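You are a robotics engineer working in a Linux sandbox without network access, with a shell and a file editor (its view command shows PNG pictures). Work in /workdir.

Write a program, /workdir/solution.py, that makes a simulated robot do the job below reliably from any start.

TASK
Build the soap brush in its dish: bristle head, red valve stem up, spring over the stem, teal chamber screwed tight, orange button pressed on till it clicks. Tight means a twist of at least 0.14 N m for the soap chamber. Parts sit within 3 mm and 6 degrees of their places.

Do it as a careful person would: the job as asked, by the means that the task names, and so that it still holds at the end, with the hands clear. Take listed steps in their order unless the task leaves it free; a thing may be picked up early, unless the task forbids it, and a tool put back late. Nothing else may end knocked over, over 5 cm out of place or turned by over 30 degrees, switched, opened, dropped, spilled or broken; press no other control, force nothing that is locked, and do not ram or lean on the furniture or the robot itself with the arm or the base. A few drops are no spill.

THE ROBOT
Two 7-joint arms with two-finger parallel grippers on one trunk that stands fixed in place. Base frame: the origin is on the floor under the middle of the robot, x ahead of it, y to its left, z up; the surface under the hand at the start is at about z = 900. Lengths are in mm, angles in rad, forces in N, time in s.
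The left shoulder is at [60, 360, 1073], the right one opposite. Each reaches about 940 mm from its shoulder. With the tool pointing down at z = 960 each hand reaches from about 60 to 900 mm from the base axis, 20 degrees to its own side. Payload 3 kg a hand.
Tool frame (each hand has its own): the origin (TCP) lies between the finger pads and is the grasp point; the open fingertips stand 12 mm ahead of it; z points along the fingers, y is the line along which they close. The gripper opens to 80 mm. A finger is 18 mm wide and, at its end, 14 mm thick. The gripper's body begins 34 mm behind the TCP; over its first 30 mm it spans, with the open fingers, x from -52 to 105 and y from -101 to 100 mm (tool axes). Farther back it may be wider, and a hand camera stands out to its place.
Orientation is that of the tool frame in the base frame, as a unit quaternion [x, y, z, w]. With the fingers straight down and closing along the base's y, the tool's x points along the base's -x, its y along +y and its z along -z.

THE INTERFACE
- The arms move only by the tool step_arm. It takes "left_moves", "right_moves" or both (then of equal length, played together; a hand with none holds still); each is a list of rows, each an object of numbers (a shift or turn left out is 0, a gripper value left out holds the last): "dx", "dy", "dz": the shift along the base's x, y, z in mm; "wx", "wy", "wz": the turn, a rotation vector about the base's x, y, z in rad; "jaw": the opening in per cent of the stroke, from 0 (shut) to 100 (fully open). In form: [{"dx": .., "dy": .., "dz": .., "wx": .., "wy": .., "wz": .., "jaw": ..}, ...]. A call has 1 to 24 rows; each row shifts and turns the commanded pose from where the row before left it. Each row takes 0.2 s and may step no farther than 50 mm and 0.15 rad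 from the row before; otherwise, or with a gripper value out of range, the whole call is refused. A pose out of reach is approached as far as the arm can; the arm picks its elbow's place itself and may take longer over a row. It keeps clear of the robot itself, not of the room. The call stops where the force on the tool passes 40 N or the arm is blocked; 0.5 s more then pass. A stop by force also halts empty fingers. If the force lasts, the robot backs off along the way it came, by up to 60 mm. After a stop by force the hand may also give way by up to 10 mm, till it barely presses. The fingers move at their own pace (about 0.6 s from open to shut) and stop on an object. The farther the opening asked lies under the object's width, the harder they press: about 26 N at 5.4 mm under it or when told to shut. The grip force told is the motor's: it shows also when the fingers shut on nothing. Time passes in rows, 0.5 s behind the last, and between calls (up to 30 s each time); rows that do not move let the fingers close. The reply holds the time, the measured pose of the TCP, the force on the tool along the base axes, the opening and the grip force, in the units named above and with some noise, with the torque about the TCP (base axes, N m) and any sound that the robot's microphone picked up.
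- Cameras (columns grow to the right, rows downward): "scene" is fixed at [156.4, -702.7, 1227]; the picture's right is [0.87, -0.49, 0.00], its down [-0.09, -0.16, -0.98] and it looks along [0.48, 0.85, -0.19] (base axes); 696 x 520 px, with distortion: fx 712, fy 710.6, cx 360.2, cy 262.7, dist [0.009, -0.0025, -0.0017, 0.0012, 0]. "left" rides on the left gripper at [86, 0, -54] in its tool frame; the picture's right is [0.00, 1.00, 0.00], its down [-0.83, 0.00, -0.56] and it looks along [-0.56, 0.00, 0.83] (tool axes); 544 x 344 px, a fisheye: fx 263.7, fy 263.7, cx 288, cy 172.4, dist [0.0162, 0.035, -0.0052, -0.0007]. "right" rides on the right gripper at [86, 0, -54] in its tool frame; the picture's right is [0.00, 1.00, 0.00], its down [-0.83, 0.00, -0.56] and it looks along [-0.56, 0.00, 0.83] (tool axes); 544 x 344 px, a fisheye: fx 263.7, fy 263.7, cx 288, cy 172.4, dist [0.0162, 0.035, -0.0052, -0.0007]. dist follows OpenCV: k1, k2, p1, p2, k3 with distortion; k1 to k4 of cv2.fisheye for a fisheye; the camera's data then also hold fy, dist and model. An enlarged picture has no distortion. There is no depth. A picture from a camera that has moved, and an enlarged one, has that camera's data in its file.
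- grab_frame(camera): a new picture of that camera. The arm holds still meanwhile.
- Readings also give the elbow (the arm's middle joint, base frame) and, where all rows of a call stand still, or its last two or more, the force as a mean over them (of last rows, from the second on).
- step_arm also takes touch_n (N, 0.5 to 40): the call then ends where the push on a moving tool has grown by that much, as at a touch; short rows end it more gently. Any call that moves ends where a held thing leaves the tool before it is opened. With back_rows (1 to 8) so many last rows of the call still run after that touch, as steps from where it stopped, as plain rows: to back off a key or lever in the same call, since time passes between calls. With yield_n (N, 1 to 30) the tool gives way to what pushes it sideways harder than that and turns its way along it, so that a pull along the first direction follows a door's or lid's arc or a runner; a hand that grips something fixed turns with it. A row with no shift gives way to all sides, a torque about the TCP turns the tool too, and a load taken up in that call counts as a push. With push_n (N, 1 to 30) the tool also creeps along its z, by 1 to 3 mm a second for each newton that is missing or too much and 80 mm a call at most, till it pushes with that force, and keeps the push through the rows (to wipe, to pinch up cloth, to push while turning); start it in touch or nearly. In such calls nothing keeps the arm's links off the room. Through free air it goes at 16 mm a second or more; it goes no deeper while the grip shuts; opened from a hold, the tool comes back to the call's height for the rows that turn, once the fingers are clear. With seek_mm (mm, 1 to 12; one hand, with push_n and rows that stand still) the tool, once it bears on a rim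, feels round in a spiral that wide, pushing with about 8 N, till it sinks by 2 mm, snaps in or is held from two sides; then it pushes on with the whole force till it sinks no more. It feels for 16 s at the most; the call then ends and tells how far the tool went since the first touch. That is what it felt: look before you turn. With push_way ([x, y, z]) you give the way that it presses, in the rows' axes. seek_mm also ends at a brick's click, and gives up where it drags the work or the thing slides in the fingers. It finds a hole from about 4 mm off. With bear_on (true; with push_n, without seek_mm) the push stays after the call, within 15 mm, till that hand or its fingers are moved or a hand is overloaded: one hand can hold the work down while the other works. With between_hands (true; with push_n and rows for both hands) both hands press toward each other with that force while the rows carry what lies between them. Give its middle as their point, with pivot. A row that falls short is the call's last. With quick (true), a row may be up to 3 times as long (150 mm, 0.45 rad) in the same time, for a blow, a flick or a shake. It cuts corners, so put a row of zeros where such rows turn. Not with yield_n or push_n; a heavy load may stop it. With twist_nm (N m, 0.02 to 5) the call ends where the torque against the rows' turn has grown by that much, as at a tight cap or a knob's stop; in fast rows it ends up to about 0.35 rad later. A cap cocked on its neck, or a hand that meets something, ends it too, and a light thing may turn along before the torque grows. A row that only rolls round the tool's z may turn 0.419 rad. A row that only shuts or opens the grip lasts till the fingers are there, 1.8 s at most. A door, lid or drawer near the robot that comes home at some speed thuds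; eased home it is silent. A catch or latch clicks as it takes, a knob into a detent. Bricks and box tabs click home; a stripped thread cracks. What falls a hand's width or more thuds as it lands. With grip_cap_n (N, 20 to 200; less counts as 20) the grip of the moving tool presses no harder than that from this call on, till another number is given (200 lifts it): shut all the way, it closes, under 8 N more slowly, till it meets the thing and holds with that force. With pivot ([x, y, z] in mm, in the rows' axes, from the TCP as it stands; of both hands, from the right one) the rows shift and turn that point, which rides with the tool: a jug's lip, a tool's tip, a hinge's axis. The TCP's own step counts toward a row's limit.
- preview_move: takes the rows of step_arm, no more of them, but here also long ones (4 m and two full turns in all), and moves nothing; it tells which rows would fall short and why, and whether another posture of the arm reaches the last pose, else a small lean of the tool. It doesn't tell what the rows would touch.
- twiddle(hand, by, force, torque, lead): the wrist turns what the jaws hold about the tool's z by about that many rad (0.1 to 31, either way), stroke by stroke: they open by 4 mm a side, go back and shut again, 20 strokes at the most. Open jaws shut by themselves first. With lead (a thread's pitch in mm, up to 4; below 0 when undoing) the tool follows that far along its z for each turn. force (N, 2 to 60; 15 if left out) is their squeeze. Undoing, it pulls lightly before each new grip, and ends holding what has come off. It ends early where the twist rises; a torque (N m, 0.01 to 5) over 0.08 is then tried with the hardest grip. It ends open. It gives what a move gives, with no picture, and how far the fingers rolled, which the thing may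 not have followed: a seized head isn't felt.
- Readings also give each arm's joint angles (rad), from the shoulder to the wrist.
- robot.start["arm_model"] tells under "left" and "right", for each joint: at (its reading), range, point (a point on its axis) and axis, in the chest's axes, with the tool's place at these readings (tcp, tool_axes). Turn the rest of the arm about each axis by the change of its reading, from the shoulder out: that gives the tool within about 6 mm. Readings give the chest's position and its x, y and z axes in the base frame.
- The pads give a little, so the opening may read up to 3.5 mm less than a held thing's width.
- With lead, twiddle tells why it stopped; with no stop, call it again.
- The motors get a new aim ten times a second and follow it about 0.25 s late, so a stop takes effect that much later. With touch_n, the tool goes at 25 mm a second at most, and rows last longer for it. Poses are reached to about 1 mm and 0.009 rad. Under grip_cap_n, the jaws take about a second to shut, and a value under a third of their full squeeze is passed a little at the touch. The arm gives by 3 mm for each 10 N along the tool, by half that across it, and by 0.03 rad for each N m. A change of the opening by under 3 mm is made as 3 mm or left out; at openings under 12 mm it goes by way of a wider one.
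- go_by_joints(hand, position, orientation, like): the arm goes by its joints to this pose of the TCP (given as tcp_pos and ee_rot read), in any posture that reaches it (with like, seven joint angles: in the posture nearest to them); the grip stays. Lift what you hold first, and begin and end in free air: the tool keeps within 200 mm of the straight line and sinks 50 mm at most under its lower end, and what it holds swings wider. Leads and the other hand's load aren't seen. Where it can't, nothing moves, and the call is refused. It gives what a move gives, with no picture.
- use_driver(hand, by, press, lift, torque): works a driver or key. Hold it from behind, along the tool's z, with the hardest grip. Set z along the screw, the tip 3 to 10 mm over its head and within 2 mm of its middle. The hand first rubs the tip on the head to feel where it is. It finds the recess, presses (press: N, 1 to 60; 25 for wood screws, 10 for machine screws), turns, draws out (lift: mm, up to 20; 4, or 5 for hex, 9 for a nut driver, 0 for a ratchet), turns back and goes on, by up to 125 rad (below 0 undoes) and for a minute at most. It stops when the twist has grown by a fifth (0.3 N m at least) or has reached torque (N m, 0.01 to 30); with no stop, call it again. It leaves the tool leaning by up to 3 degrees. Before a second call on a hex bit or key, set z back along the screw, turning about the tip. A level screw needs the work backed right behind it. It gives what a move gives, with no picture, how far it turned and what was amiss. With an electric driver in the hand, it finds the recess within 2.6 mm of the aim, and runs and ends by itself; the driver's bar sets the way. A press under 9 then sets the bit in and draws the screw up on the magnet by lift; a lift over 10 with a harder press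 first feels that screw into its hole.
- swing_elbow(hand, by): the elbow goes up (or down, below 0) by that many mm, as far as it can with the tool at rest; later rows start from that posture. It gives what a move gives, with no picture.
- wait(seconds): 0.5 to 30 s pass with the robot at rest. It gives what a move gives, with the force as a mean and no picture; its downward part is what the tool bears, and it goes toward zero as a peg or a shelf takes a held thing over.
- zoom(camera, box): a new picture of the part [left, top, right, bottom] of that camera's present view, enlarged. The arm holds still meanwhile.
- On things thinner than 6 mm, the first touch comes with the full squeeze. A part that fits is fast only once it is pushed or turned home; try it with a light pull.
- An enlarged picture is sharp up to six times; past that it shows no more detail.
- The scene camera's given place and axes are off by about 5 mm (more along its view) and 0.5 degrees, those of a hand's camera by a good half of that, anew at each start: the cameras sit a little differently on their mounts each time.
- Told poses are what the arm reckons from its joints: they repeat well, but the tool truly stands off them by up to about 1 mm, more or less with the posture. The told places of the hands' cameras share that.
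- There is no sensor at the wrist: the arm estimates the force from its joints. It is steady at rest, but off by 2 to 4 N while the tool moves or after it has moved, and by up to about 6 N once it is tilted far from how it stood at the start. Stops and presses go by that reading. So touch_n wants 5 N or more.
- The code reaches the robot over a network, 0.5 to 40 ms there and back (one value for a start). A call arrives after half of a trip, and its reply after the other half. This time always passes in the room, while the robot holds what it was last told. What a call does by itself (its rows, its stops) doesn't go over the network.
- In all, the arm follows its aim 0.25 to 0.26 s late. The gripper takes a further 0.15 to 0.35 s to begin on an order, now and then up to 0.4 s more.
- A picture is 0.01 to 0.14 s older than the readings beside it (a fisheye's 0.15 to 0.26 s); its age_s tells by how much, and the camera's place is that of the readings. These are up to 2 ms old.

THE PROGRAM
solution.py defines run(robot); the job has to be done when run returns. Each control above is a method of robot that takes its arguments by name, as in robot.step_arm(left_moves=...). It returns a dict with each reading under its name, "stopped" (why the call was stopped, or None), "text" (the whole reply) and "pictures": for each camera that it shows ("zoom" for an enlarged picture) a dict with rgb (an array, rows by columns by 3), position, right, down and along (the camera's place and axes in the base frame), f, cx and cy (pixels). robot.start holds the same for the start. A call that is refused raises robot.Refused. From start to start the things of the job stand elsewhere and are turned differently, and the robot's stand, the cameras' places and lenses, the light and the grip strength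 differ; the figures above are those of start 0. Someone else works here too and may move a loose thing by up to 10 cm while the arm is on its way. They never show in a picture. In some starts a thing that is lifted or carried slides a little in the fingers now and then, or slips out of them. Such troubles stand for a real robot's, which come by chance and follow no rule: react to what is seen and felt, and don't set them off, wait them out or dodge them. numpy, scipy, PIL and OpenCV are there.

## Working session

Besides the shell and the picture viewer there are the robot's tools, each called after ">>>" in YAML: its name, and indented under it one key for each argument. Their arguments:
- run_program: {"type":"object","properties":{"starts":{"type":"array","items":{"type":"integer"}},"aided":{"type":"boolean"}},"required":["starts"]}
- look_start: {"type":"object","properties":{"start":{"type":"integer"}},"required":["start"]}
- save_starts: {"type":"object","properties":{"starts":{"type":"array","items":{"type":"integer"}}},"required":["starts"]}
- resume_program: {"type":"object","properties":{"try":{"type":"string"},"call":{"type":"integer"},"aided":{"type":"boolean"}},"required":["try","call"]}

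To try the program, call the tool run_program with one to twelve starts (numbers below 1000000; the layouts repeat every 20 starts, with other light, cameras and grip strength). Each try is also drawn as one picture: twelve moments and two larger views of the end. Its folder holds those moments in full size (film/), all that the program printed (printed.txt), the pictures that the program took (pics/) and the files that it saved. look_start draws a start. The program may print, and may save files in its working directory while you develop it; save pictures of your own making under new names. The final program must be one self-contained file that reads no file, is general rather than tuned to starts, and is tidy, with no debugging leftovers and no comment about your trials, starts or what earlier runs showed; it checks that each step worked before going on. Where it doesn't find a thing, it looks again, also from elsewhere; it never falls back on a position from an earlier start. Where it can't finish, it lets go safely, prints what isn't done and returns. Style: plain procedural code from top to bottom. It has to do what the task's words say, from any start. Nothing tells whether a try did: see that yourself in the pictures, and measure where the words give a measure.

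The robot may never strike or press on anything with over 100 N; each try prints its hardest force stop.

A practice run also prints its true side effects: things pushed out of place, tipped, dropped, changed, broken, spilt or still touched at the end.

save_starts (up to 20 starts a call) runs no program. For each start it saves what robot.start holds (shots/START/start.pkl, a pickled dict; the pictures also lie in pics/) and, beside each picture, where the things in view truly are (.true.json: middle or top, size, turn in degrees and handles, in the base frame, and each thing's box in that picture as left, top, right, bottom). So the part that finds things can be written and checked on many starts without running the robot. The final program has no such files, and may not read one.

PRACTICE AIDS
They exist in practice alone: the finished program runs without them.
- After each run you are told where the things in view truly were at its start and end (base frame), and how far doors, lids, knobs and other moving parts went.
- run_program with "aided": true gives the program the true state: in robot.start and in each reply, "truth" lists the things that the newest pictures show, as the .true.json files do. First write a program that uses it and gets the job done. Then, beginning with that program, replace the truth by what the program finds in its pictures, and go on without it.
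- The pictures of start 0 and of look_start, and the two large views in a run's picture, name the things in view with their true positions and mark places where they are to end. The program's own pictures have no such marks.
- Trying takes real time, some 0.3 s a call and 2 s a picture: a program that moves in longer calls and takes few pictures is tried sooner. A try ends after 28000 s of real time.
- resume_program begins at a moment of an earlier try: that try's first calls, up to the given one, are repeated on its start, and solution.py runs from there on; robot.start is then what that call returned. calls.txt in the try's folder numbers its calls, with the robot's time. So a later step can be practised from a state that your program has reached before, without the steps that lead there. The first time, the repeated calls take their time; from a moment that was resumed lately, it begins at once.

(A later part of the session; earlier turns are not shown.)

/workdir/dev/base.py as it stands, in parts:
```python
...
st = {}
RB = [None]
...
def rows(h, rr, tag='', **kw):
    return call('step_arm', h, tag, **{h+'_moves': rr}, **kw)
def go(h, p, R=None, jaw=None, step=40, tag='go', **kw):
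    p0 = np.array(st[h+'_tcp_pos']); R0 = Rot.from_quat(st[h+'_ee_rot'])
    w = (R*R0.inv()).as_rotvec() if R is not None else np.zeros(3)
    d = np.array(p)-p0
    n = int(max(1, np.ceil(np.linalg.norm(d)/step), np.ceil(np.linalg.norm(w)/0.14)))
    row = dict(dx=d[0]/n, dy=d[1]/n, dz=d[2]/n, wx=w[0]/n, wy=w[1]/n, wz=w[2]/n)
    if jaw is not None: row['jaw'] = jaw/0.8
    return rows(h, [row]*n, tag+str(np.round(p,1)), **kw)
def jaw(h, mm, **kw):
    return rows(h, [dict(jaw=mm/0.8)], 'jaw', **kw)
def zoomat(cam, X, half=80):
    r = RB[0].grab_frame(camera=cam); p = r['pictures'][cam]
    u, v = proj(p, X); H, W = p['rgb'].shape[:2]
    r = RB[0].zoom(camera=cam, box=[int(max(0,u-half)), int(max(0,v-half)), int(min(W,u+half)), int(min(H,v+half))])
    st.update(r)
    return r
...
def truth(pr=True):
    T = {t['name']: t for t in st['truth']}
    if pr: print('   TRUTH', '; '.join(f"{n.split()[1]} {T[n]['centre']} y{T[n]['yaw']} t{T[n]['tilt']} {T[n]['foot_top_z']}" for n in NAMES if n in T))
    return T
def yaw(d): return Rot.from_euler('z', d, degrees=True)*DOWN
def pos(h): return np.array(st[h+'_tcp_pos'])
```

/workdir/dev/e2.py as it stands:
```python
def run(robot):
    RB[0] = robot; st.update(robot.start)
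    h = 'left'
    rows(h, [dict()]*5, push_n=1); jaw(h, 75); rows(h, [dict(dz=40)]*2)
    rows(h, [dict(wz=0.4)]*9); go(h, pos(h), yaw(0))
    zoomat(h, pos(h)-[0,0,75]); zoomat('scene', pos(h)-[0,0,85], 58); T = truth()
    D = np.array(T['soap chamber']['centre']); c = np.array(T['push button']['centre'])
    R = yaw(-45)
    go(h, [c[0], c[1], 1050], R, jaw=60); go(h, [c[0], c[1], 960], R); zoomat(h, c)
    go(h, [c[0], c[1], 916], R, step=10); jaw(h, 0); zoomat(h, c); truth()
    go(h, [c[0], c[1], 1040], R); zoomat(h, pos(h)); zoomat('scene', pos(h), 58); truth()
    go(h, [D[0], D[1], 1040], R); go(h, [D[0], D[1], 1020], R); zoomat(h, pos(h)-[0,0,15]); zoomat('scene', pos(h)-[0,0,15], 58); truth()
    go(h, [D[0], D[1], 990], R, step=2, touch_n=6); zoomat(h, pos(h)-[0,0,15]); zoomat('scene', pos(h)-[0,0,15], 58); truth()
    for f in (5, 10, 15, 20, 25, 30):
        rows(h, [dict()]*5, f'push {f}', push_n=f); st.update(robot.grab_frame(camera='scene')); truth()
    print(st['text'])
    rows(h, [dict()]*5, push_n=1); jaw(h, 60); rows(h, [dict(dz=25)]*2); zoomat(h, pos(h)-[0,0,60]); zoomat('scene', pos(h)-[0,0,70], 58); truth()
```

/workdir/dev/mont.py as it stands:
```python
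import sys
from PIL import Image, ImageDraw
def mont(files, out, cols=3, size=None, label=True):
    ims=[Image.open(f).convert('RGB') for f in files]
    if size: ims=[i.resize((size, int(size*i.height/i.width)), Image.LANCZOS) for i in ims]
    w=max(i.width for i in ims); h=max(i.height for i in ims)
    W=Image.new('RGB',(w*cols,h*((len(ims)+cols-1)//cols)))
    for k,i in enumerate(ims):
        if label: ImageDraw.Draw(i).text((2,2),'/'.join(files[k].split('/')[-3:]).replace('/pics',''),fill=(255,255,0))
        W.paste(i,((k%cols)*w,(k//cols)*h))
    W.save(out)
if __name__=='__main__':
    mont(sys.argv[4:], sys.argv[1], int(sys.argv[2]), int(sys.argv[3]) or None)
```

View /tmp/a.png

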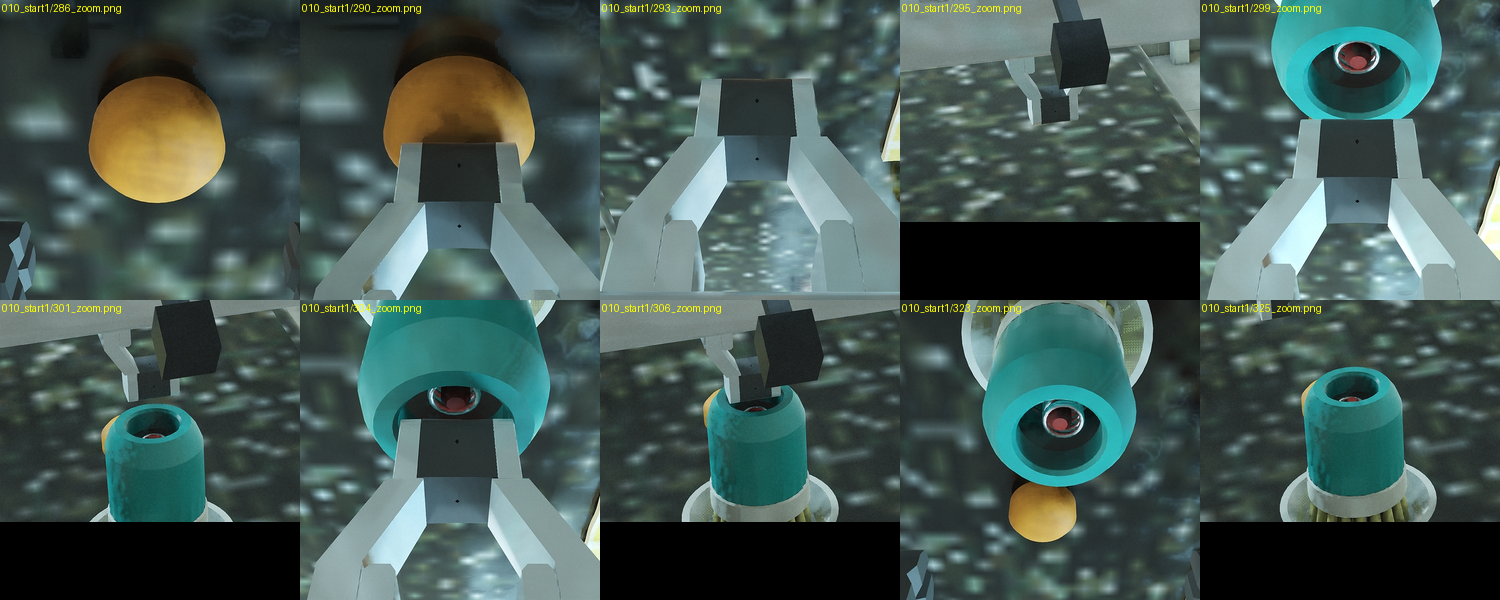

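```bash
cd /workdir; sed -i 's/R = yaw(-45)/R = yaw(0)/' dev/e2.py; cat dev/base.py dev/e2.py > solution.py
```

```text
(no output)
```

>>> resume_program:
  try: "runs/006_start1"
  call: 241
  aided: true

```text
start 1: the program ran to its end; ended at 211 s after 52 calls; force stops 0; side effects: none; picture: runs/011_start1/film.png
truly, at the start (base frame, mm): brush dish middle [434.0, 64.0, 908.0], turned 136.0 degrees; bristle head middle [352.0, 139.0, 923.0], turned -10.0 degrees; brush valve middle [528.0, 94.0, 922.0], turned -121.0 degrees; valve spring middle [609.0, 5.0, 912.0], turned -18.0 degrees; soap chamber middle [539.0, -137.0, 926.0], turned -112.0 degrees; push button middle [510.0, -23.0, 912.0], turned 55.0 degrees; kitchen scale tare button middle [584.0, 118.0, 919.0], slid to -0.0 (shut 0.0, open 2.0); kitchen scale middle [601.0, 219.0, 909.0], turned -42.0 degrees; kitchen roll middle [750.0, 424.0, 1024.0], turned -45.0 degrees; dish cloth middle [755.0, 16.0, 904.0], its own corners [[621.0, 16.0, 903.0], [755.0, -118.0, 904.0], [886.0, 18.0, 903.0], [755.0, 146.0, 903.0]], 100% lying open; mug of coffee middle [902.0, -138.0, 947.0], turned -75.0 degrees; milk jug middle [799.0, 269.0, 950.0], turned -135.0 degrees
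truly, at the end (base frame, mm): brush dish middle [438.0, 63.0, 908.0], turned 129.0 degrees; bristle head middle [437.0, 63.0, 928.0], turned -56.0 degrees; soap chamber middle [437.0, 63.0, 965.0], turned -158.0 degrees; push button middle [437.0, 63.0, 998.0], turned 55.0 degrees; kitchen scale tare button middle [584.0, 118.0, 919.0], slid to -0.0 (shut 0.0, open 2.0); kitchen scale middle [601.0, 219.0, 909.0], turned -42.0 degrees; dish cloth middle [755.0, 16.0, 904.0], its own corners [[621.0, 16.0, 903.0], [755.0, -118.0, 904.0], [886.0, 18.0, 903.0], [755.0, 146.0, 903.0]], 100% lying open; blender speed dial middle [861.0, 111.0, 985.0], turned to 0.0 degrees (shut 0.0, open 120.0); milk jug middle [799.0, 269.0, 950.0], turned -135.0 degrees
truly, parts that move: kitchen scale tare button slides from 0 (shut) to 2 (open) mm: -0 at the start, -0 to -0 on the way, -0 at the end; blender speed dial turns from 0 (shut) to 120 (open) degrees: 0 at the start, 0 to 0 on the way, 0 at the end; dial turns from 0 (shut) to 355 (open) degrees: 0 at the start, 0 to 0 on the way, 0 at the end; left crockery cupboard door turns from 0 (shut) to 100 (open) degrees: 0 at the start, 0 to 0 on the way, 0 at the end
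sh [438.0, 63.0, 908.0] y129.0 t0 [900.0, 916.0]; head [437.0, 63.0, 928.0] y-56.0 t0 [905.0, 951.0]; chamber [437.0, 63.0, 965.0] y-158.0 t0 [939.0, 991.0]; button [437.0, 63.0, 999.0] y55.0 t0 [987.0, 1011.0]
push 10 t 200.8 [436.2, 63.1, 1002.6] [ 0.    0.   -0.23] F [-0.3, 2.4, 9.2] T [-0.18, 0.03, 0.09] o 38.6 24.6 None []
   TRUTH dish [438.0, 63.0, 908.0] y129.0 t0 [900.0, 916.0]; head [437.0, 63.0, 928.0] y-56.0 t0 [905.0, 951.0]; chamber [437.0, 63.0, 965.0] y-158.0 t0 [939.0, 991.0]; button [438.0, 63.0, 999.0] y55.0 t1 [987.0, 1011.0]
push 15 t 202.3 [436.2, 62.8, 1002.4] [ 0.   -0.23 -0.23] F [0.1, 2.4, 15.4] T [-0.11, 0.02, 0.12] o 38.6 25.2 None []
   TRUTH dish [438.0, 63.0, 908.0] y129.0 t0 [900.0, 916.0]; head [437.0, 63.0, 928.0] y-56.0 t0 [905.0, 951.0]; chamber [437.0, 63.0, 965.0] y-158.0 t0 [939.0, 991.0]; button [438.0, 63.0, 999.0] y55.0 t1 [987.0, 1011.0]
push 20 t 203.8 [436.8, 62.2, 1002.4] [ 0.   -0.34 -0.23] F [-0.4, 3.0, 19.5] T [-0.12, 0.03, 0.13] o 38.6 25.1 None []
   TRUTH dish [438.0, 63.0, 908.0] y129.0 t0 [900.0, 916.0]; head [437.0, 62.0, 928.0] y-56.0 t0 [905.0, 951.0]; chamber [438.0, 62.0, 965.0] y-158.0 t0 [939.0, 991.0]; button [438.0, 62.0, 998.0] y55.0 t1 [986.0, 1010.0]
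push 25 t 205.4 [437.1, 62.1, 1002.2] [-0.11 -0.46 -0.23] F [-0.9, 2.4, 25.7] T [-0.08, 0.01, 0.13] o 38.6 25.2 None []
   TRUTH dish [438.0, 63.0, 908.0] y129.0 t0 [900.0, 916.0]; head [438.0, 62.0, 928.0] y-56.0 t0 [904.0, 951.0]; chamber [438.0, 62.0, 965.0] y-158.0 t0 [939.0, 991.0]; button [438.0, 62.0, 998.0] y55.0 t1 [986.0, 1010.0]
push 30 t 206.9 [437.5, 61.8, 1002.2] [-0.11 -0.57 -0.23] F [-1.2, 2.7, 29.9] T [-0.06, 0.03, 0.13] o 38.6 24.5 None []
   TRUTH dish [438.0, 63.0, 908.0] y129.0 t0 [900.0, 916.0]; head [438.0, 62.0, 928.0] y-56.0 t0 [904.0, 951.0]; chamber [438.0, 62.0, 965.0] y-158.0 t0 [938.0, 991.0]; button [439.0, 62.0, 998.0] y55.0 t1 [986.0, 1010.0]
taken
step_arm t 208.4 [435.7, 63.7, 1003.0] [-0.11  0.11 -0.11] F [1.3, 0.3, 1.7] T [-0.17, -0.03, 0.18] o 38.6 25.0 None []
jaw t 209.6 [435.9, 63.6, 1001.8] [-0.11  0.11 -0.11] F [0.7, 0.7, 0.2] T [-0.17, -0.01, 0.13] o 59.7 0.0 None []
step_arm t 210.5 [435.7, 63.8, 1051.8] [-0.11  0.11 -0.11] F [1.0, 0.6, -1.0] T [-0.17, 0.16, 0.16] o 59.7 0.1 None []
   TRUTH dish [438.0, 63.0, 908.0] y129.0 t0 [900.0, 916.0]; head [437.0, 63.0, 928.0] y-56.0 t0 [905.0, 951.0]; chamber [437.0, 63.0, 965.0] y-158.0 t0 [939.0, 991.0]; button [437.0, 63.0, 998.0] y55.0 t0 [986.0, 1010.0]
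```

```bash
cd /workdir; sed -e 's/stopped in row.*/STOP/' -e 's/TRUTH dish.*button/button/' runs/011_start1/printed.txt | cut -c1-220 | grep -v '^left\|^right\|^chest' | tail -n +8; python3 dev/mont.py /tmp/a.png 5 300 $(ls runs/011_start1/pics/*zoom*.png | tail -10)
```

```text
go[510. -23. 960.] t 188.7 [510.4, -23.1, 959.6] [-0.11  0.11 -0.23] F [-0.2, 2.2, -1.0] T [-0.18, 0.09, 0.14] o 59.7 0.1 None []
go[510. -23. 916.] t 190.2 [508.9, -22.4, 916.3] [-0.11  0.11  0.34] F [1.8, 1.7, -1.5] T [-0.24, 0.26, 0.0] o 59.7 0.1 None []
jaw t 191.4 [509.0, -22.2, 916.1] [-0.11  0.11  0.34] F [1.6, 1.1, -1.6] T [-0.17, 0.23, 0.0] o 37.3 25.0 None []
   button [510.0, -22.0, 912.0] y55.0 t0 [900.0, 924.0]
go[ 510.  -23. 1040.] t 192.7 [509.9, -23.0, 1040.4] [-0.11  0.23  0.34] F [0.6, 0.8, -2.5] T [-0.11, -0.01, 0.13] o 37.3 24.9 None []
   button [511.0, -23.0, 1037.0] y55.0 t0 [1025.0, 1049.0]
go[ 436.   63. 1040.] t 193.9 [437.0, 63.3, 1039.5] [ 0.23 -0.34 -0.11] F [1.8, 0.5, -2.8] T [-0.07, 0.1, 0.05] o 37.3 24.6 None []
go[ 436.   63. 1020.] t 194.6 [435.7, 62.1, 1020.1] [ 0.23 -0.34 -0.11] F [1.2, 1.1, -1.1] T [-0.24, 0.08, 0.02] o 37.8 25.4 None []
   button [437.0, 62.0, 1016.0] y55.0 t1 [1004.0, 1028.0]
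go[436.  63. 990.] t 197.6 [435.7, 63.2, 1002.9] [ 0.    0.23 -0.23] F [0.8, 1.5, 0.4] T [-0.17, 0.05, 0.06] o 38.6 25.0 STOP
   button [437.0, 63.0, 999.0] y55.0 t0 [987.0, 1011.0]
push 5 t 199.2 [435.7, 63.5, 1002.7] [-0.11  0.   -0.23] F [0.4, 1.2, 5.2] T [-0.25, 0.04, 0.06] o 38.6 25.3 None []
   button [437.0, 63.0, 999.0] y55.0 t0 [987.0, 1011.0]
push 10 t 200.8 [436.2, 63.1, 1002.6] [ 0.    0.   -0.23] F [-0.3, 2.4, 9.2] T [-0.18, 0.03, 0.09] o 38.6 24.6 None []
   button [438.0, 63.0, 999.0] y55.0 t1 [987.0, 1011.0]
push 15 t 202.3 [436.2, 62.8, 1002.4] [ 0.   -0.23 -0.23] F [0.1, 2.4, 15.4] T [-0.11, 0.02, 0.12] o 38.6 25.2 None []
   button [438.0, 63.0, 999.0] y55.0 t1 [987.0, 1011.0]
push 20 t 203.8 [436.8, 62.2, 1002.4] [ 0.   -0.34 -0.23] F [-0.4, 3.0, 19.5] T [-0.12, 0.03, 0.13] o 38.6 25.1 None []
   button [438.0, 62.0, 998.0] y55.0 t1 [986.0, 1010.0]
push 25 t 205.4 [437.1, 62.1, 1002.2] [-0.11 -0.46 -0.23] F [-0.9, 2.4, 25.7] T [-0.08, 0.01, 0.13] o 38.6 25.2 None []
   button [438.0, 62.0, 998.0] y55.0 t1 [986.0, 1010.0]
push 30 t 206.9 [437.5, 61.8, 1002.2] [-0.11 -0.57 -0.23] F [-1.2, 2.7, 29.9] T [-0.06, 0.03, 0.13] o 38.6 24.5 None []
   button [439.0, 62.0, 998.0] y55.0 t1 [986.0, 1010.0]
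taken
step_arm t 208.4 [435.7, 63.7, 1003.0] [-0.11  0.11 -0.11] F [1.3, 0.3, 1.7] T [-0.17, -0.03, 0.18] o 38.6 25.0 None []
jaw t 209.6 [435.9, 63.6, 1001.8] [-0.11  0.11 -0.11] F [0.7, 0.7, 0.2] T [-0.17, -0.01, 0.13] o 59.7 0.0 None []
step_arm t 210.5 [435.7, 63.8, 1051.8] [-0.11  0.11 -0.11] F [1.0, 0.6, -1.0] T [-0.17, 0.16, 0.16] o 59.7 0.1 None []
   button [437.0, 63.0, 998.0] y55.0 t0 [986.0, 1010.0]
```

View /tmp/a.png

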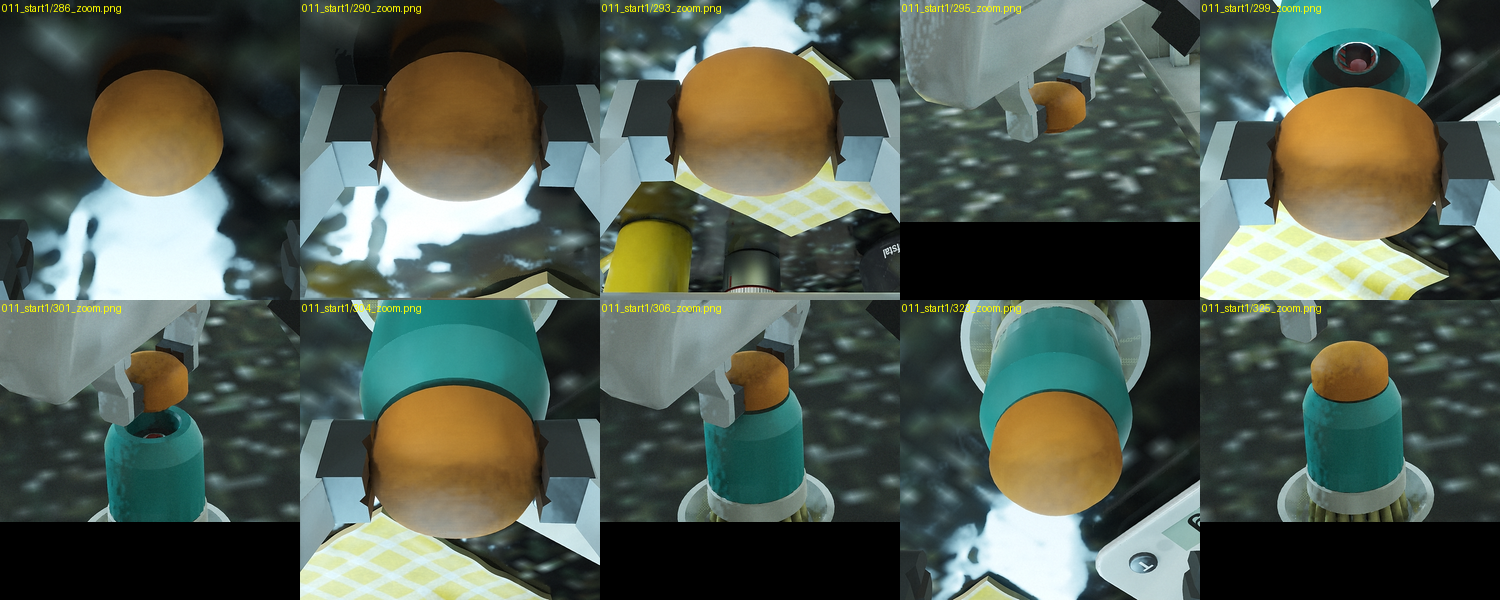

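```bash
cd /workdir; grep -n "stopped in row" runs/011_start1/printed.txt | cut -c100-900; grep -n -i "click\|sound\|heard" runs/0*/printed.txt | head -5 | cut -c1-300; grep -n "step_arm\|zoom" runs/011_start1/calls.txt | tail -24 | tr '\n' ';'
```

```text
 0.05, 0.06] o 38.6 25.0 stopped in row 12 (left hand): the force on the tool changed by as much as was asked; the commanded pose now lies on the row's line, as far along as the tool got ["stopped in row 12 (left hand): the force on the tool changed by as much as was asked; the commanded pose now lies on the row's line, as far along as the tool got"]
255:255 190.2 s step_arm;256:256 191.4 s step_arm;258:258 191.4 s zoom;259:259 192.7 s step_arm;261:261 192.7 s zoom;263:263 192.8 s zoom;264:264 193.9 s step_arm;265:265 194.6 s step_arm;267:267 194.6 s zoom;269:269 194.6 s zoom;270:270 197.6 s step_arm;272:272 197.7 s zoom;274:274 197.7 s zoom;275:275 199.2 s step_arm;277:277 200.8 s step_arm;279:279 202.3 s step_arm;281:281 203.8 s step_arm;283:283 205.4 s step_arm;285:285 206.9 s step_arm;287:287 208.4 s step_arm;288:288 209.6 s step_arm;289:289 210.5 s step_arm;291:291 210.5 s zoom;293:293 210.5 s zoom;
```

```bash
cd /workdir; cat > dev/e2.py <<'EOF'
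def run(robot):
    RB[0] = robot; st.update(robot.start)
    h = 'left'
    jaw(h, 0); go(h, [437, 63, 1028], yaw(0)); go(h, [437, 63, 1028], yaw(0))
    rows(h, [dict(dz=-1.5)]*10, touch_n=5)
    for f in (5, 10, 15, 20, 25, 30):
        rows(h, [dict()]*5, f'push {f}', push_n=f); print(list(st)[-4:]); st.update(robot.grab_frame(camera='scene')); truth()
    rows(h, [dict()]*5, push_n=1); rows(h, [dict(dz=20)]*2); jaw(h, 60); zoomat(h, pos(h)-[0,0,60]); zoomat('scene', pos(h)-[0,0,70], 58); truth()
EOF
cat dev/base.py dev/e2.py > solution.py
```

```text
(no output)
```

>>> resume_program:
  try: "runs/011_start1"
  call: 289
  aided: true

```text
start 1: the program ran to its end; ended at 228 s after 23 calls; force stops 0; side effects: none; picture: runs/012_start1/film.png
truly, at the start (base frame, mm): brush dish middle [434.0, 64.0, 908.0], turned 136.0 degrees; bristle head middle [352.0, 139.0, 923.0], turned -10.0 degrees; brush valve middle [528.0, 94.0, 922.0], turned -121.0 degrees; valve spring middle [609.0, 5.0, 912.0], turned -18.0 degrees; soap chamber middle [539.0, -137.0, 926.0], turned -112.0 degrees; push button middle [510.0, -23.0, 912.0], turned 55.0 degrees; kitchen scale tare button middle [584.0, 118.0, 919.0], slid to -0.0 (shut 0.0, open 2.0); kitchen scale middle [601.0, 219.0, 909.0], turned -42.0 degrees; kitchen roll middle [750.0, 424.0, 1024.0], turned -45.0 degrees; dish cloth middle [755.0, 16.0, 904.0], its own corners [[621.0, 16.0, 903.0], [755.0, -118.0, 904.0], [886.0, 18.0, 903.0], [755.0, 146.0, 903.0]], 100% lying open; mug of coffee middle [902.0, -138.0, 947.0], turned -75.0 degrees; milk jug middle [799.0, 269.0, 950.0], turned -135.0 degrees
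truly, at the end (base frame, mm): brush dish middle [438.0, 63.0, 908.0], turned 129.0 degrees; bristle head middle [438.0, 63.0, 928.0], turned -55.0 degrees; soap chamber middle [438.0, 63.0, 965.0], turned -157.0 degrees; push button middle [438.0, 63.0, 998.0], turned 56.0 degrees; kitchen scale tare button middle [584.0, 118.0, 919.0], slid to -0.0 (shut 0.0, open 2.0); kitchen scale middle [601.0, 219.0, 909.0], turned -42.0 degrees; dish cloth middle [755.0, 16.0, 904.0], its own corners [[621.0, 16.0, 903.0], [755.0, -118.0, 904.0], [886.0, 18.0, 903.0], [755.0, 146.0, 903.0]], 100% lying open; blender speed dial middle [861.0, 111.0, 985.0], turned to 0.0 degrees (shut 0.0, open 120.0); milk jug middle [799.0, 269.0, 950.0], turned -135.0 degrees
truly, parts that move: kitchen scale tare button slides from 0 (shut) to 2 (open) mm: -0 at the start, -0 to -0 on the way, -0 at the end; blender speed dial turns from 0 (shut) to 120 (open) degrees: 0 at the start, 0 to 0 on the way, 0 at the end; dial turns from 0 (shut) to 355 (open) degrees: 0 at the start, 0 to 0 on the way, 0 at the end; left crockery cupboard door turns from 0 (shut) to 100 (open) degrees: 0 at the start, 0 to 0 on the way, 0 at the end
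, 'heard', 'stopped in row 6 (left hand)', 'taken']
   TRUTH dish [438.0, 63.0, 908.0] y129.0 t0 [900.0, 916.0]; head [437.0, 63.0, 928.0] y-55.0 t0 [905.0, 951.0]; valve [438.0, 64.0, 961.0] y-167.0 t0 [939.0, 983.0]; spring [437.0, 63.0, 969.0] y-66.0 t0 [957.0, 981.0]; chamber [438.0, 63.0, 965.0] y-157.0 t0 [939.0, 991.0]; button [438.0, 63.0, 998.0] y55.0 t0 [986.0, 1010.0]
push 20 t 221.2 [438.5, 62.2, 1021.2] [ 0.11 -0.23  0.34] F [-0.3, 2.4, 19.7] T [-0.1, 0.3, 0.0] o 0.0 18.1 None []
['right_mean force', 'heard', 'stopped in row 6 (left hand)', 'taken']
   TRUTH dish [438.0, 63.0, 908.0] y129.0 t0 [900.0, 916.0]; head [438.0, 63.0, 928.0] y-55.0 t0 [905.0, 951.0]; valve [438.0, 63.0, 961.0] y-167.0 t0 [939.0, 983.0]; spring [437.0, 63.0, 969.0] y-66.0 t0 [957.0, 981.0]; chamber [438.0, 63.0, 965.0] y-157.0 t0 [939.0, 991.0]; button [438.0, 63.0, 998.0] y55.0 t0 [986.0, 1010.0]
push 25 t 222.8 [438.4, 62.0, 1021.1] [ 0.   -0.34  0.34] F [1.2, 2.1, 23.9] T [-0.06, 0.36, 0.0] o 0.0 17.9 None []
['right_mean force', 'heard', 'stopped in row 6 (left hand)', 'taken']
   TRUTH dish [438.0, 63.0, 908.0] y129.0 t0 [900.0, 916.0]; head [438.0, 63.0, 928.0] y-55.0 t0 [905.0, 951.0]; valve [438.0, 63.0, 961.0] y-167.0 t0 [939.0, 983.0]; spring [437.0, 63.0, 969.0] y-66.0 t0 [957.0, 981.0]; chamber [438.0, 63.0, 965.0] y-157.0 t0 [939.0, 991.0]; button [438.0, 62.0, 998.0] y55.0 t0 [986.0, 1009.0]
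push 30 t 224.3 [438.8, 61.4, 1021.1] [ 0.   -0.34  0.34] F [-0.2, 3.0, 29.5] T [-0.08, 0.41, -0.04] o 0.0 18.0 None []
['right_mean force', 'heard', 'stopped in row 6 (left hand)', 'taken']
   TRUTH dish [438.0, 63.0, 908.0] y129.0 t0 [900.0, 916.0]; head [438.0, 62.0, 928.0] y-55.0 t0 [904.0, 951.0]; valve [439.0, 63.0, 961.0] y-167.0 t0 [939.0, 983.0]; spring [438.0, 62.0, 969.0] y-66.0 t0 [957.0, 981.0]; chamber [438.0, 62.0, 965.0] y-157.0 t0 [938.0, 991.0]; button [439.0, 62.0, 998.0] y55.0 t0 [986.0, 1009.0]
step_arm t 225.8 [437.2, 62.5, 1022.3] [0.23 0.   0.34] F [2.0, 0.5, 2.0] T [-0.14, 0.23, 0.0] o 0.0 18.1 None []
step_arm t 226.8 [436.9, 62.5, 1061.6] [0.23 0.   0.34] F [1.0, 0.5, -1.5] T [-0.2, 0.01, 0.04] o 0.0 17.6 None []
jaw t 228.1 [436.9, 62.5, 1061.4] [0.23 0.   0.34] F [1.3, 0.5, -1.2] T [-0.19, 0.04, 0.04] o 60.2 0.0 None []
   TRUTH dish [438.0, 63.0, 908.0] y129.0 t0 [900.0, 916.0]; head [438.0, 63.0, 928.0] y-55.0 t0 [905.0, 951.0]; chamber [438.0, 63.0, 965.0] y-157.0 t0 [939.0, 991.0]; button [438.0, 63.0, 998.0] y56.0 t0 [986.0, 1010.0]
```

```bash
cd /workdir; sed -e 's/TRUTH dish.*button/button/' runs/012_start1/printed.txt | cut -c1-260 | grep -v '^left\|^right\|^chest'; python3 dev/mont.py /tmp/a.png 4 400 $(ls runs/011_start1/pics/*zoom*.png | tail -2) $(ls runs/012_start1/pics/*zoom*.png | tail -2)
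```

```text
jaw t 211.8 [435.2, 63.8, 1052.1] [-0.11  0.11 -0.11] F [0.7, 0.9, -1.3] T [-0.15, 0.13, 0.14] o 0.0 17.3 None []
go[ 437   63 1028] t 212.6 [437.2, 62.6, 1028.2] [-0.11  0.11 -0.11] F [1.1, 2.8, -0.7] T [-0.28, 0.24, 0.13] o 0.0 18.3 None []
go[ 437   63 1028] t 213.3 [437.1, 62.6, 1028.1] [-0.11  0.11 -0.11] F [1.2, 2.6, -0.6] T [-0.25, 0.27, 0.14] o 0.0 17.8 None []
step_arm t 215.1 [437.2, 62.5, 1021.9] [-0.11  0.11 -0.11] F [1.4, 0.4, -0.9] T [0.0, 0.24, 0.08] o 0.0 17.7 stopped in row 6 (left hand): the force on the tool changed by as much as was asked; the commanded pose now lies on the row's line, as far along as the
push 5 t 216.6 [437.4, 62.9, 1021.8] [-0.23  0.   -0.11] F [1.1, 0.6, 4.2] T [-0.02, 0.27, 0.06] o 0.0 17.6 None []
['left_mean force', 'right_mean force', 'heard', 'stopped in row 6 (left hand)']
   button [437.0, 63.0, 998.0] y55.0 t0 [986.0, 1010.0]
push 10 t 218.2 [437.8, 62.6, 1021.6] [-0.23  0.   -0.11] F [-0.2, 1.3, 10.8] T [-0.03, 0.26, -0.01] o 0.0 18.4 None []
['right_mean force', 'heard', 'stopped in row 6 (left hand)', 'taken']
   button [438.0, 63.0, 998.0] y55.0 t0 [986.0, 1010.0]
push 15 t 219.7 [438.1, 62.3, 1021.5] [ 0.11 -0.11  0.34] F [0.4, 1.5, 14.2] T [-0.14, 0.31, -0.01] o 0.0 18.0 None []
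['right_mean force', 'heard', 'stopped in row 6 (left hand)', 'taken']
   button [438.0, 63.0, 998.0] y55.0 t0 [986.0, 1010.0]
push 20 t 221.2 [438.5, 62.2, 1021.2] [ 0.11 -0.23  0.34] F [-0.3, 2.4, 19.7] T [-0.1, 0.3, 0.0] o 0.0 18.1 None []
['right_mean force', 'heard', 'stopped in row 6 (left hand)', 'taken']
   button [438.0, 63.0, 998.0] y55.0 t0 [986.0, 1010.0]
push 25 t 222.8 [438.4, 62.0, 1021.1] [ 0.   -0.34  0.34] F [1.2, 2.1, 23.9] T [-0.06, 0.36, 0.0] o 0.0 17.9 None []
['right_mean force', 'heard', 'stopped in row 6 (left hand)', 'taken']
   button [438.0, 62.0, 998.0] y55.0 t0 [986.0, 1009.0]
push 30 t 224.3 [438.8, 61.4, 1021.1] [ 0.   -0.34  0.34] F [-0.2, 3.0, 29.5] T [-0.08, 0.41, -0.04] o 0.0 18.0 None []
['right_mean force', 'heard', 'stopped in row 6 (left hand)', 'taken']
   button [439.0, 62.0, 998.0] y55.0 t0 [986.0, 1009.0]
step_arm t 225.8 [437.2, 62.5, 1022.3] [0.23 0.   0.34] F [2.0, 0.5, 2.0] T [-0.14, 0.23, 0.0] o 0.0 18.1 None []
step_arm t 226.8 [436.9, 62.5, 1061.6] [0.23 0.   0.34] F [1.0, 0.5, -1.5] T [-0.2, 0.01, 0.04] o 0.0 17.6 None []
jaw t 228.1 [436.9, 62.5, 1061.4] [0.23 0.   0.34] F [1.3, 0.5, -1.2] T [-0.19, 0.04, 0.04] o 60.2 0.0 None []
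   button [438.0, 63.0, 998.0] y56.0 t0 [986.0, 1010.0]
```

View /tmp/a.png

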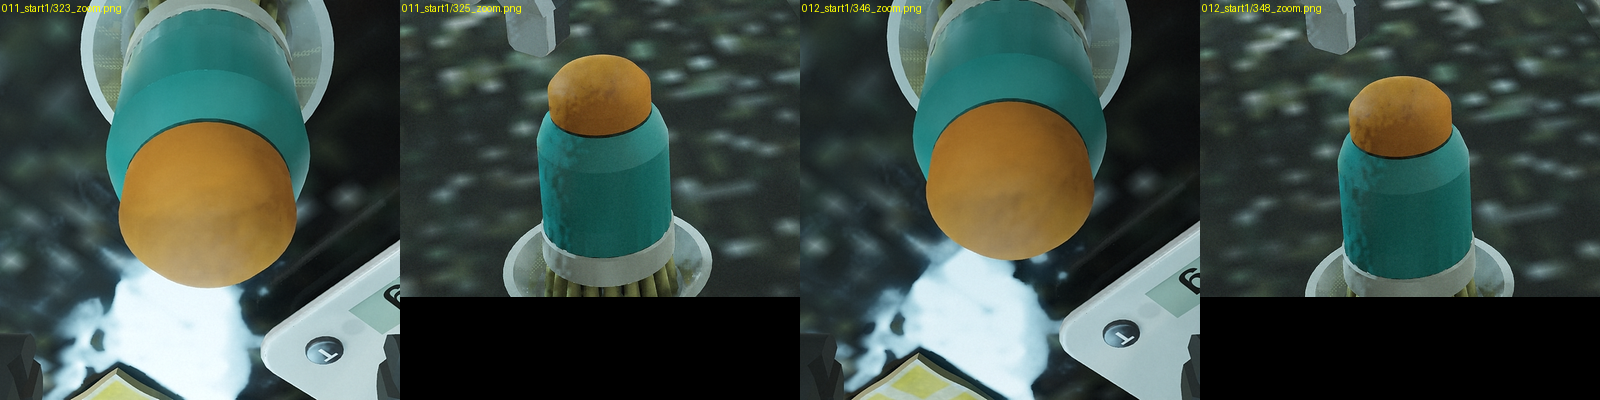

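```bash
cd /workdir; sed -n 4p runs/012_start1/printed.txt; grep -h "heard" runs/0*/printed.txt | grep -v "^\['" | cut -c1-60,200-900 | head; grep -A3 -B12 "^taken" runs/011_start1/printed.txt | cut -c1-200; grep "step_arm\|wait" runs/012_start1/calls.txt | tail -14 | tr '\n' ';'
```

```text
step_arm t 215.1 [437.2, 62.5, 1021.9] [-0.11  0.11 -0.11] F [1.4, 0.4, -0.9] T [0.0, 0.24, 0.08] o 0.0 17.7 stopped in row 6 (left hand): the force on the tool changed by as much as was asked; the commanded pose now lies on the row's line, as far along as the tool got ['heard: snap', "stopped in row 6 (left hand): the force on the tool changed by as much as was asked; the commanded pose now lies on the row's line, as far along as the tool got"]
step_arm t 215.1 [437.2, 62.5, 1021.9] [-0.11  0.11 -0.11] Fommanded pose now lies on the row's line, as far along as the tool got ['heard: snap', "stopped in row 6 (left hand): the force on the tool changed by as much as was asked; the commanded pose now lies on the row's line, as far along as the tool got"]
push 5 t 199.2 [435.7, 63.5, 1002.7] [-0.11  0.   -0.23] F [0.4, 1.2, 5.2] T [-0.25, 0.04, 0.06] o 38.6 25.3 None []
   TRUTH dish [438.0, 63.0, 908.0] y129.0 t0 [900.0, 916.0]; head [437.0, 63.0, 928.0] y-56.0 t0 [905.0, 951.0]; chamber [437.0, 63.0, 965.0] y-158.0 t0 [939.0, 991.0]; button [437.0, 63.0, 999.0] y55
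push 10 t 200.8 [436.2, 63.1, 1002.6] [ 0.    0.   -0.23] F [-0.3, 2.4, 9.2] T [-0.18, 0.03, 0.09] o 38.6 24.6 None []
   TRUTH dish [438.0, 63.0, 908.0] y129.0 t0 [900.0, 916.0]; head [437.0, 63.0, 928.0] y-56.0 t0 [905.0, 951.0]; chamber [437.0, 63.0, 965.0] y-158.0 t0 [939.0, 991.0]; button [438.0, 63.0, 999.0] y55
push 15 t 202.3 [436.2, 62.8, 1002.4] [ 0.   -0.23 -0.23] F [0.1, 2.4, 15.4] T [-0.11, 0.02, 0.12] o 38.6 25.2 None []
   TRUTH dish [438.0, 63.0, 908.0] y129.0 t0 [900.0, 916.0]; head [437.0, 63.0, 928.0] y-56.0 t0 [905.0, 951.0]; chamber [437.0, 63.0, 965.0] y-158.0 t0 [939.0, 991.0]; button [438.0, 63.0, 999.0] y55
push 20 t 203.8 [436.8, 62.2, 1002.4] [ 0.   -0.34 -0.23] F [-0.4, 3.0, 19.5] T [-0.12, 0.03, 0.13] o 38.6 25.1 None []
   TRUTH dish [438.0, 63.0, 908.0] y129.0 t0 [900.0, 916.0]; head [437.0, 62.0, 928.0] y-56.0 t0 [905.0, 951.0]; chamber [438.0, 62.0, 965.0] y-158.0 t0 [939.0, 991.0]; button [438.0, 62.0, 998.0] y55
push 25 t 205.4 [437.1, 62.1, 1002.2] [-0.11 -0.46 -0.23] F [-0.9, 2.4, 25.7] T [-0.08, 0.01, 0.13] o 38.6 25.2 None []
   TRUTH dish [438.0, 63.0, 908.0] y129.0 t0 [900.0, 916.0]; head [438.0, 62.0, 928.0] y-56.0 t0 [904.0, 951.0]; chamber [438.0, 62.0, 965.0] y-158.0 t0 [939.0, 991.0]; button [438.0, 62.0, 998.0] y55
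push 30 t 206.9 [437.5, 61.8, 1002.2] [-0.11 -0.57 -0.23] F [-1.2, 2.7, 29.9] T [-0.06, 0.03, 0.13] o 38.6 24.5 None []
   TRUTH dish [438.0, 63.0, 908.0] y129.0 t0 [900.0, 916.0]; head [438.0, 62.0, 928.0] y-56.0 t0 [904.0, 951.0]; chamber [438.0, 62.0, 965.0] y-158.0 t0 [938.0, 991.0]; button [439.0, 62.0, 998.0] y55
taken
step_arm t 208.4 [435.7, 63.7, 1003.0] [-0.11  0.11 -0.11] F [1.3, 0.3, 1.7] T [-0.17, -0.03, 0.18] o 38.6 25.0 None []
jaw t 209.6 [435.9, 63.6, 1001.8] [-0.11  0.11 -0.11] F [0.7, 0.7, 0.2] T [-0.17, -0.01, 0.13] o 59.7 0.0 None []
step_arm t 210.5 [435.7, 63.8, 1051.8] [-0.11  0.11 -0.11] F [1.0, 0.6, -1.0] T [-0.17, 0.16, 0.16] o 59.7 0.1 None []
289 210.5 s step_arm;290 211.8 s step_arm;291 212.6 s step_arm;292 213.3 s step_arm;293 215.1 s step_arm;294 216.6 s step_arm;296 218.2 s step_arm;298 219.7 s step_arm;300 221.2 s step_arm;302 222.8 s step_arm;304 224.3 s step_arm;306 225.8 s step_arm;307 226.8 s step_arm;308 228.1 s step_arm;
```

```bash
cd /workdir; cat > dev/e2.py <<'EOF'
def run(robot):
    RB[0] = robot; st.update(robot.start)
    h = 'left'
    jaw(h, 60); go(h, [437, 63, 1030], yaw(0)); go(h, [437, 63, 1005], yaw(0), step=10); jaw(h, 0)
    rows(h, [dict(dz=2)]*4); st.update(robot.grab_frame(camera='scene')); truth()
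    print(st['text'])
    r = robot.preview_move(left_moves=[dict(dx=400, dy=-100, dz=-90)]); print(r['text'], {k: v for k, v in r.items() if k not in ('text','truth')})
    r = robot.preview_move(left_moves=[dict(dx=100), dict(wz=2.0)]); print(r['text'], {k: v for k, v in r.items() if k not in ('text','truth')})
    r = robot.preview_move(left_moves=[dict(dx=100), dict(wz=-2.0)]); print(r['text'], {k: v for k, v in r.items() if k not in ('text','truth')})
    r = robot.preview_move(left_moves=[dict(dy=-400), dict(dz=100)]); print(r['text'], {k: v for k, v in r.items() if k not in ('text','truth')})
EOF
cat dev/base.py dev/e2.py > solution.py
```

```text
(no output)
```

>>> resume_program:
  try: "runs/011_start1"
  call: 289
  aided: true

```text
start 1: the program ran to its end; ended at 216 s after 10 calls; force stops 0; side effects: sb button is still touched; picture: runs/013_start1/film.png
truly, at the start (base frame, mm): brush dish middle [434.0, 64.0, 908.0], turned 136.0 degrees; bristle head middle [352.0, 139.0, 923.0], turned -10.0 degrees; brush valve middle [528.0, 94.0, 922.0], turned -121.0 degrees; valve spring middle [609.0, 5.0, 912.0], turned -18.0 degrees; soap chamber middle [539.0, -137.0, 926.0], turned -112.0 degrees; push button middle [510.0, -23.0, 912.0], turned 55.0 degrees; kitchen scale tare button middle [584.0, 118.0, 919.0], slid to -0.0 (shut 0.0, open 2.0); kitchen scale middle [601.0, 219.0, 909.0], turned -42.0 degrees; kitchen roll middle [750.0, 424.0, 1024.0], turned -45.0 degrees; dish cloth middle [755.0, 16.0, 904.0], its own corners [[621.0, 16.0, 903.0], [755.0, -118.0, 904.0], [886.0, 18.0, 903.0], [755.0, 146.0, 903.0]], 100% lying open; mug of coffee middle [902.0, -138.0, 947.0], turned -75.0 degrees; milk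 jug middle [799.0, 269.0, 950.0], turned -135.0 degrees
truly, at the end (base frame, mm): brush dish middle [438.0, 63.0, 908.0], turned 129.0 degrees; bristle head middle [437.0, 63.0, 928.0], turned -56.0 degrees; soap chamber middle [437.0, 63.0, 965.0], turned -158.0 degrees; push button middle [437.0, 64.0, 1006.0], turned 55.0 degrees; kitchen scale tare button middle [584.0, 118.0, 919.0], slid to -0.0 (shut 0.0, open 2.0); kitchen scale middle [601.0, 219.0, 909.0], turned -42.0 degrees; dish cloth middle [755.0, 16.0, 904.0], its own corners [[621.0, 16.0, 903.0], [755.0, -118.0, 904.0], [886.0, 18.0, 903.0], [755.0, 146.0, 903.0]], 100% lying open; blender speed dial middle [861.0, 111.0, 985.0], turned to 0.0 degrees (shut 0.0, open 120.0); milk jug middle [799.0, 269.0, 950.0], turned -135.0 degrees
truly, parts that move: kitchen scale tare button slides from 0 (shut) to 2 (open) mm: -0 at the start, -0 to -0 on the way, -0 at the end; blender speed dial turns from 0 (shut) to 120 (open) degrees: 0 at the start, 0 to 0 on the way, 0 at the end
jaw t 211.2 [435.7, 63.8, 1052.5] [-0.11  0.11 -0.11] F [1.3, 1.0, -1.0] T [-0.17, 0.17, 0.17] o 59.7 0.0 None []
go[ 437   63 1030] t 211.9 [436.8, 62.5, 1029.7] [-0.11  0.11 -0.11] F [1.0, 1.8, -0.5] T [-0.23, 0.25, 0.19] o 59.7 0.1 None []
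go[ 437   63 1005] t 213.0 [436.9, 63.1, 1005.0] [-0.11  0.11 -0.11] F [0.2, 1.8, -0.7] T [-0.28, 0.24, 0.06] o 59.7 0.1 None []
jaw t 214.6 [437.2, 63.2, 1005.2] [ 0.   -0.11  0.34] F [2.5, 1.4, -0.6] T [-0.22, 0.37, 0.04] o 38.6 25.3 None []
step_arm t 215.9 [436.9, 63.6, 1012.9] [ 0.   -0.11  0.34] F [0.8, 1.1, -0.4] T [-0.18, 0.18, 0.12] o 38.6 24.7 None []
   TRUTH dish [438.0, 63.0, 908.0] y129.0 t0 [900.0, 916.0]; head [437.0, 63.0, 928.0] y-56.0 t0 [905.0, 951.0]; chamber [437.0, 63.0, 965.0] y-158.0 t0 [939.0, 991.0]; button [437.0, 64.0, 1006.0] y55.0 t0 [994.0, 1018.0]
taken
left hand would fall short: row 1 (row 1: the arm is stretched; short by 72.0 mm and 0.0 rad; no clear posture reaches the last pose from here) {'stopped': None, 'left hand would fall short': 'row 1 (row 1: the arm is stretched; short by 72.0 mm and 0.0 rad; no clear posture reaches the last pose from here)', 'pictures': {}}
every row is in reach {'stopped': None, 'every row is in reach': '', 'pictures': {}}
every row is in reach {'stopped': None, 'every row is in reach': '', 'pictures': {}}
left hand would fall short: row 1, 2 (row 1: the arm would meet the other arm; short by 78.0 mm and 0.0 rad; no clear posture reaches the last pose from here; it does with the tool turned by [-0.524, 0.0, 0.0] rad about the base axes) {'stopped': None, 'left hand would fall short': 'row 1, 2 (row 1: the arm would meet the other arm; short by 78.0 mm and 0.0 rad; no clear posture reaches the last pose from here; it does with the tool turned by [-0.524, 0.0, 0.0] rad about the base axes)', 'pictures': {}}
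```

>>> resume_program:
  try: "runs/012_start1"
  call: 308
  aided: true

```text
start 1: the program ran to its end; ended at 233 s after 10 calls; force stops 0; side effects: sb button is still touched; picture: runs/014_start1/film.png
truly, at the start (base frame, mm): brush dish middle [434.0, 64.0, 908.0], turned 136.0 degrees; bristle head middle [352.0, 139.0, 923.0], turned -10.0 degrees; brush valve middle [528.0, 94.0, 922.0], turned -121.0 degrees; valve spring middle [609.0, 5.0, 912.0], turned -18.0 degrees; soap chamber middle [539.0, -137.0, 926.0], turned -112.0 degrees; push button middle [510.0, -23.0, 912.0], turned 55.0 degrees; kitchen scale tare button middle [584.0, 118.0, 919.0], slid to -0.0 (shut 0.0, open 2.0); kitchen scale middle [601.0, 219.0, 909.0], turned -42.0 degrees; kitchen roll middle [750.0, 424.0, 1024.0], turned -45.0 degrees; dish cloth middle [755.0, 16.0, 904.0], its own corners [[621.0, 16.0, 903.0], [755.0, -118.0, 904.0], [886.0, 18.0, 903.0], [755.0, 146.0, 903.0]], 100% lying open; mug of coffee middle [902.0, -138.0, 947.0], turned -75.0 degrees; milk jug middle [799.0, 269.0, 950.0], turned -135.0 degrees
truly, at the end (base frame, mm): brush dish middle [438.0, 63.0, 908.0], turned 129.0 degrees; bristle head middle [438.0, 62.0, 936.0], turned -55.0 degrees; soap chamber middle [438.0, 63.0, 973.0], turned -157.0 degrees; push button middle [438.0, 63.0, 1006.0], turned 56.0 degrees; kitchen scale tare button middle [584.0, 118.0, 919.0], slid to -0.0 (shut 0.0, open 2.0); kitchen scale middle [601.0, 219.0, 909.0], turned -42.0 degrees; dish cloth middle [755.0, 16.0, 904.0], its own corners [[621.0, 16.0, 903.0], [755.0, -118.0, 904.0], [886.0, 18.0, 903.0], [755.0, 146.0, 903.0]], 100% lying open; blender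 speed dial middle [861.0, 111.0, 985.0], turned to 0.0 degrees (shut 0.0, open 120.0); milk jug middle [799.0, 269.0, 950.0], turned -135.0 degrees
truly, parts that move: kitchen scale tare button slides from 0 (shut) to 2 (open) mm: -0 at the start, -0 to -0 on the way, -0 at the end; blender speed dial turns from 0 (shut) to 120 (open) degrees: 0 at the start, 0 to 0 on the way, 0 at the end
jaw t 228.8 [436.6, 62.6, 1061.4] [0.23 0.   0.34] F [1.4, 0.5, -1.2] T [-0.2, 0.04, 0.04] o 60.2 0.1 None []
go[ 437   63 1030] t 229.5 [436.3, 63.4, 1030.0] [-0.11 -0.11 -0.23] F [1.6, 1.8, -0.3] T [-0.18, 0.17, 0.16] o 60.2 0.0 None []
go[ 437   63 1005] t 230.6 [437.8, 63.3, 1005.2] [-0.11 -0.11 -0.23] F [0.1, 2.2, -0.7] T [-0.25, 0.2, 0.18] o 60.2 0.1 None []
jaw t 231.7 [437.7, 63.3, 1005.3] [ 0.   -0.11 -0.23] F [0.1, 2.5, -0.5] T [-0.24, 0.18, 0.17] o 38.6 25.3 None []
step_arm t 233.0 [437.6, 63.1, 1012.9] [-0.11 -0.11 -0.23] F [2.4, 0.6, -1.9] T [-0.11, 0.44, 0.11] o 38.6 24.6 None []
   TRUTH dish [438.0, 63.0, 908.0] y129.0 t0 [900.0, 916.0]; head [438.0, 62.0, 936.0] y-55.0 t1 [912.0, 959.0]; chamber [438.0, 63.0, 973.0] y-157.0 t1 [946.0, 999.0]; button [438.0, 63.0, 1006.0] y56.0 t1 [994.0, 1018.0]
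taken
left hand would fall short: row 1 (row 1: the arm is stretched; short by 72.0 mm and 0.0 rad; no clear posture reaches the last pose from here) {'stopped': None, 'left hand would fall short': 'row 1 (row 1: the arm is stretched; short by 72.0 mm and 0.0 rad; no clear posture reaches the last pose from here)', 'pictures': {}}
every row is in reach {'stopped': None, 'every row is in reach': '', 'pictures': {}}
every row is in reach {'stopped': None, 'every row is in reach': '', 'pictures': {}}
left hand would fall short: row 1, 2 (row 1: the arm would meet the other arm; short by 77.0 mm and 0.0 rad; no clear posture reaches the last pose from here; it does with the tool turned by [-0.524, 0.0, 0.0] rad about the base axes) {'stopped': None, 'left hand would fall short': 'row 1, 2 (row 1: the arm would meet the other arm; short by 77.0 mm and 0.0 rad; no clear posture reaches the last pose from here; it does with the tool turned by [-0.524, 0.0, 0.0] rad about the base axes)', 'pictures': {}}
```

```bash
cd /workdir; grep TRUTH runs/013_start1/printed.txt runs/014_start1/printed.txt
```

```text
runs/013_start1/printed.txt:   TRUTH dish [438.0, 63.0, 908.0] y129.0 t0 [900.0, 916.0]; head [437.0, 63.0, 928.0] y-56.0 t0 [905.0, 951.0]; chamber [437.0, 63.0, 965.0] y-158.0 t0 [939.0, 991.0]; button [437.0, 64.0, 1006.0] y55.0 t0 [994.0, 1018.0]
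runs/014_start1/printed.txt:   TRUTH dish [438.0, 63.0, 908.0] y129.0 t0 [900.0, 916.0]; head [438.0, 62.0, 936.0] y-55.0 t1 [912.0, 959.0]; chamber [438.0, 63.0, 973.0] y-157.0 t1 [946.0, 999.0]; button [438.0, 63.0, 1006.0] y56.0 t1 [994.0, 1018.0]
```

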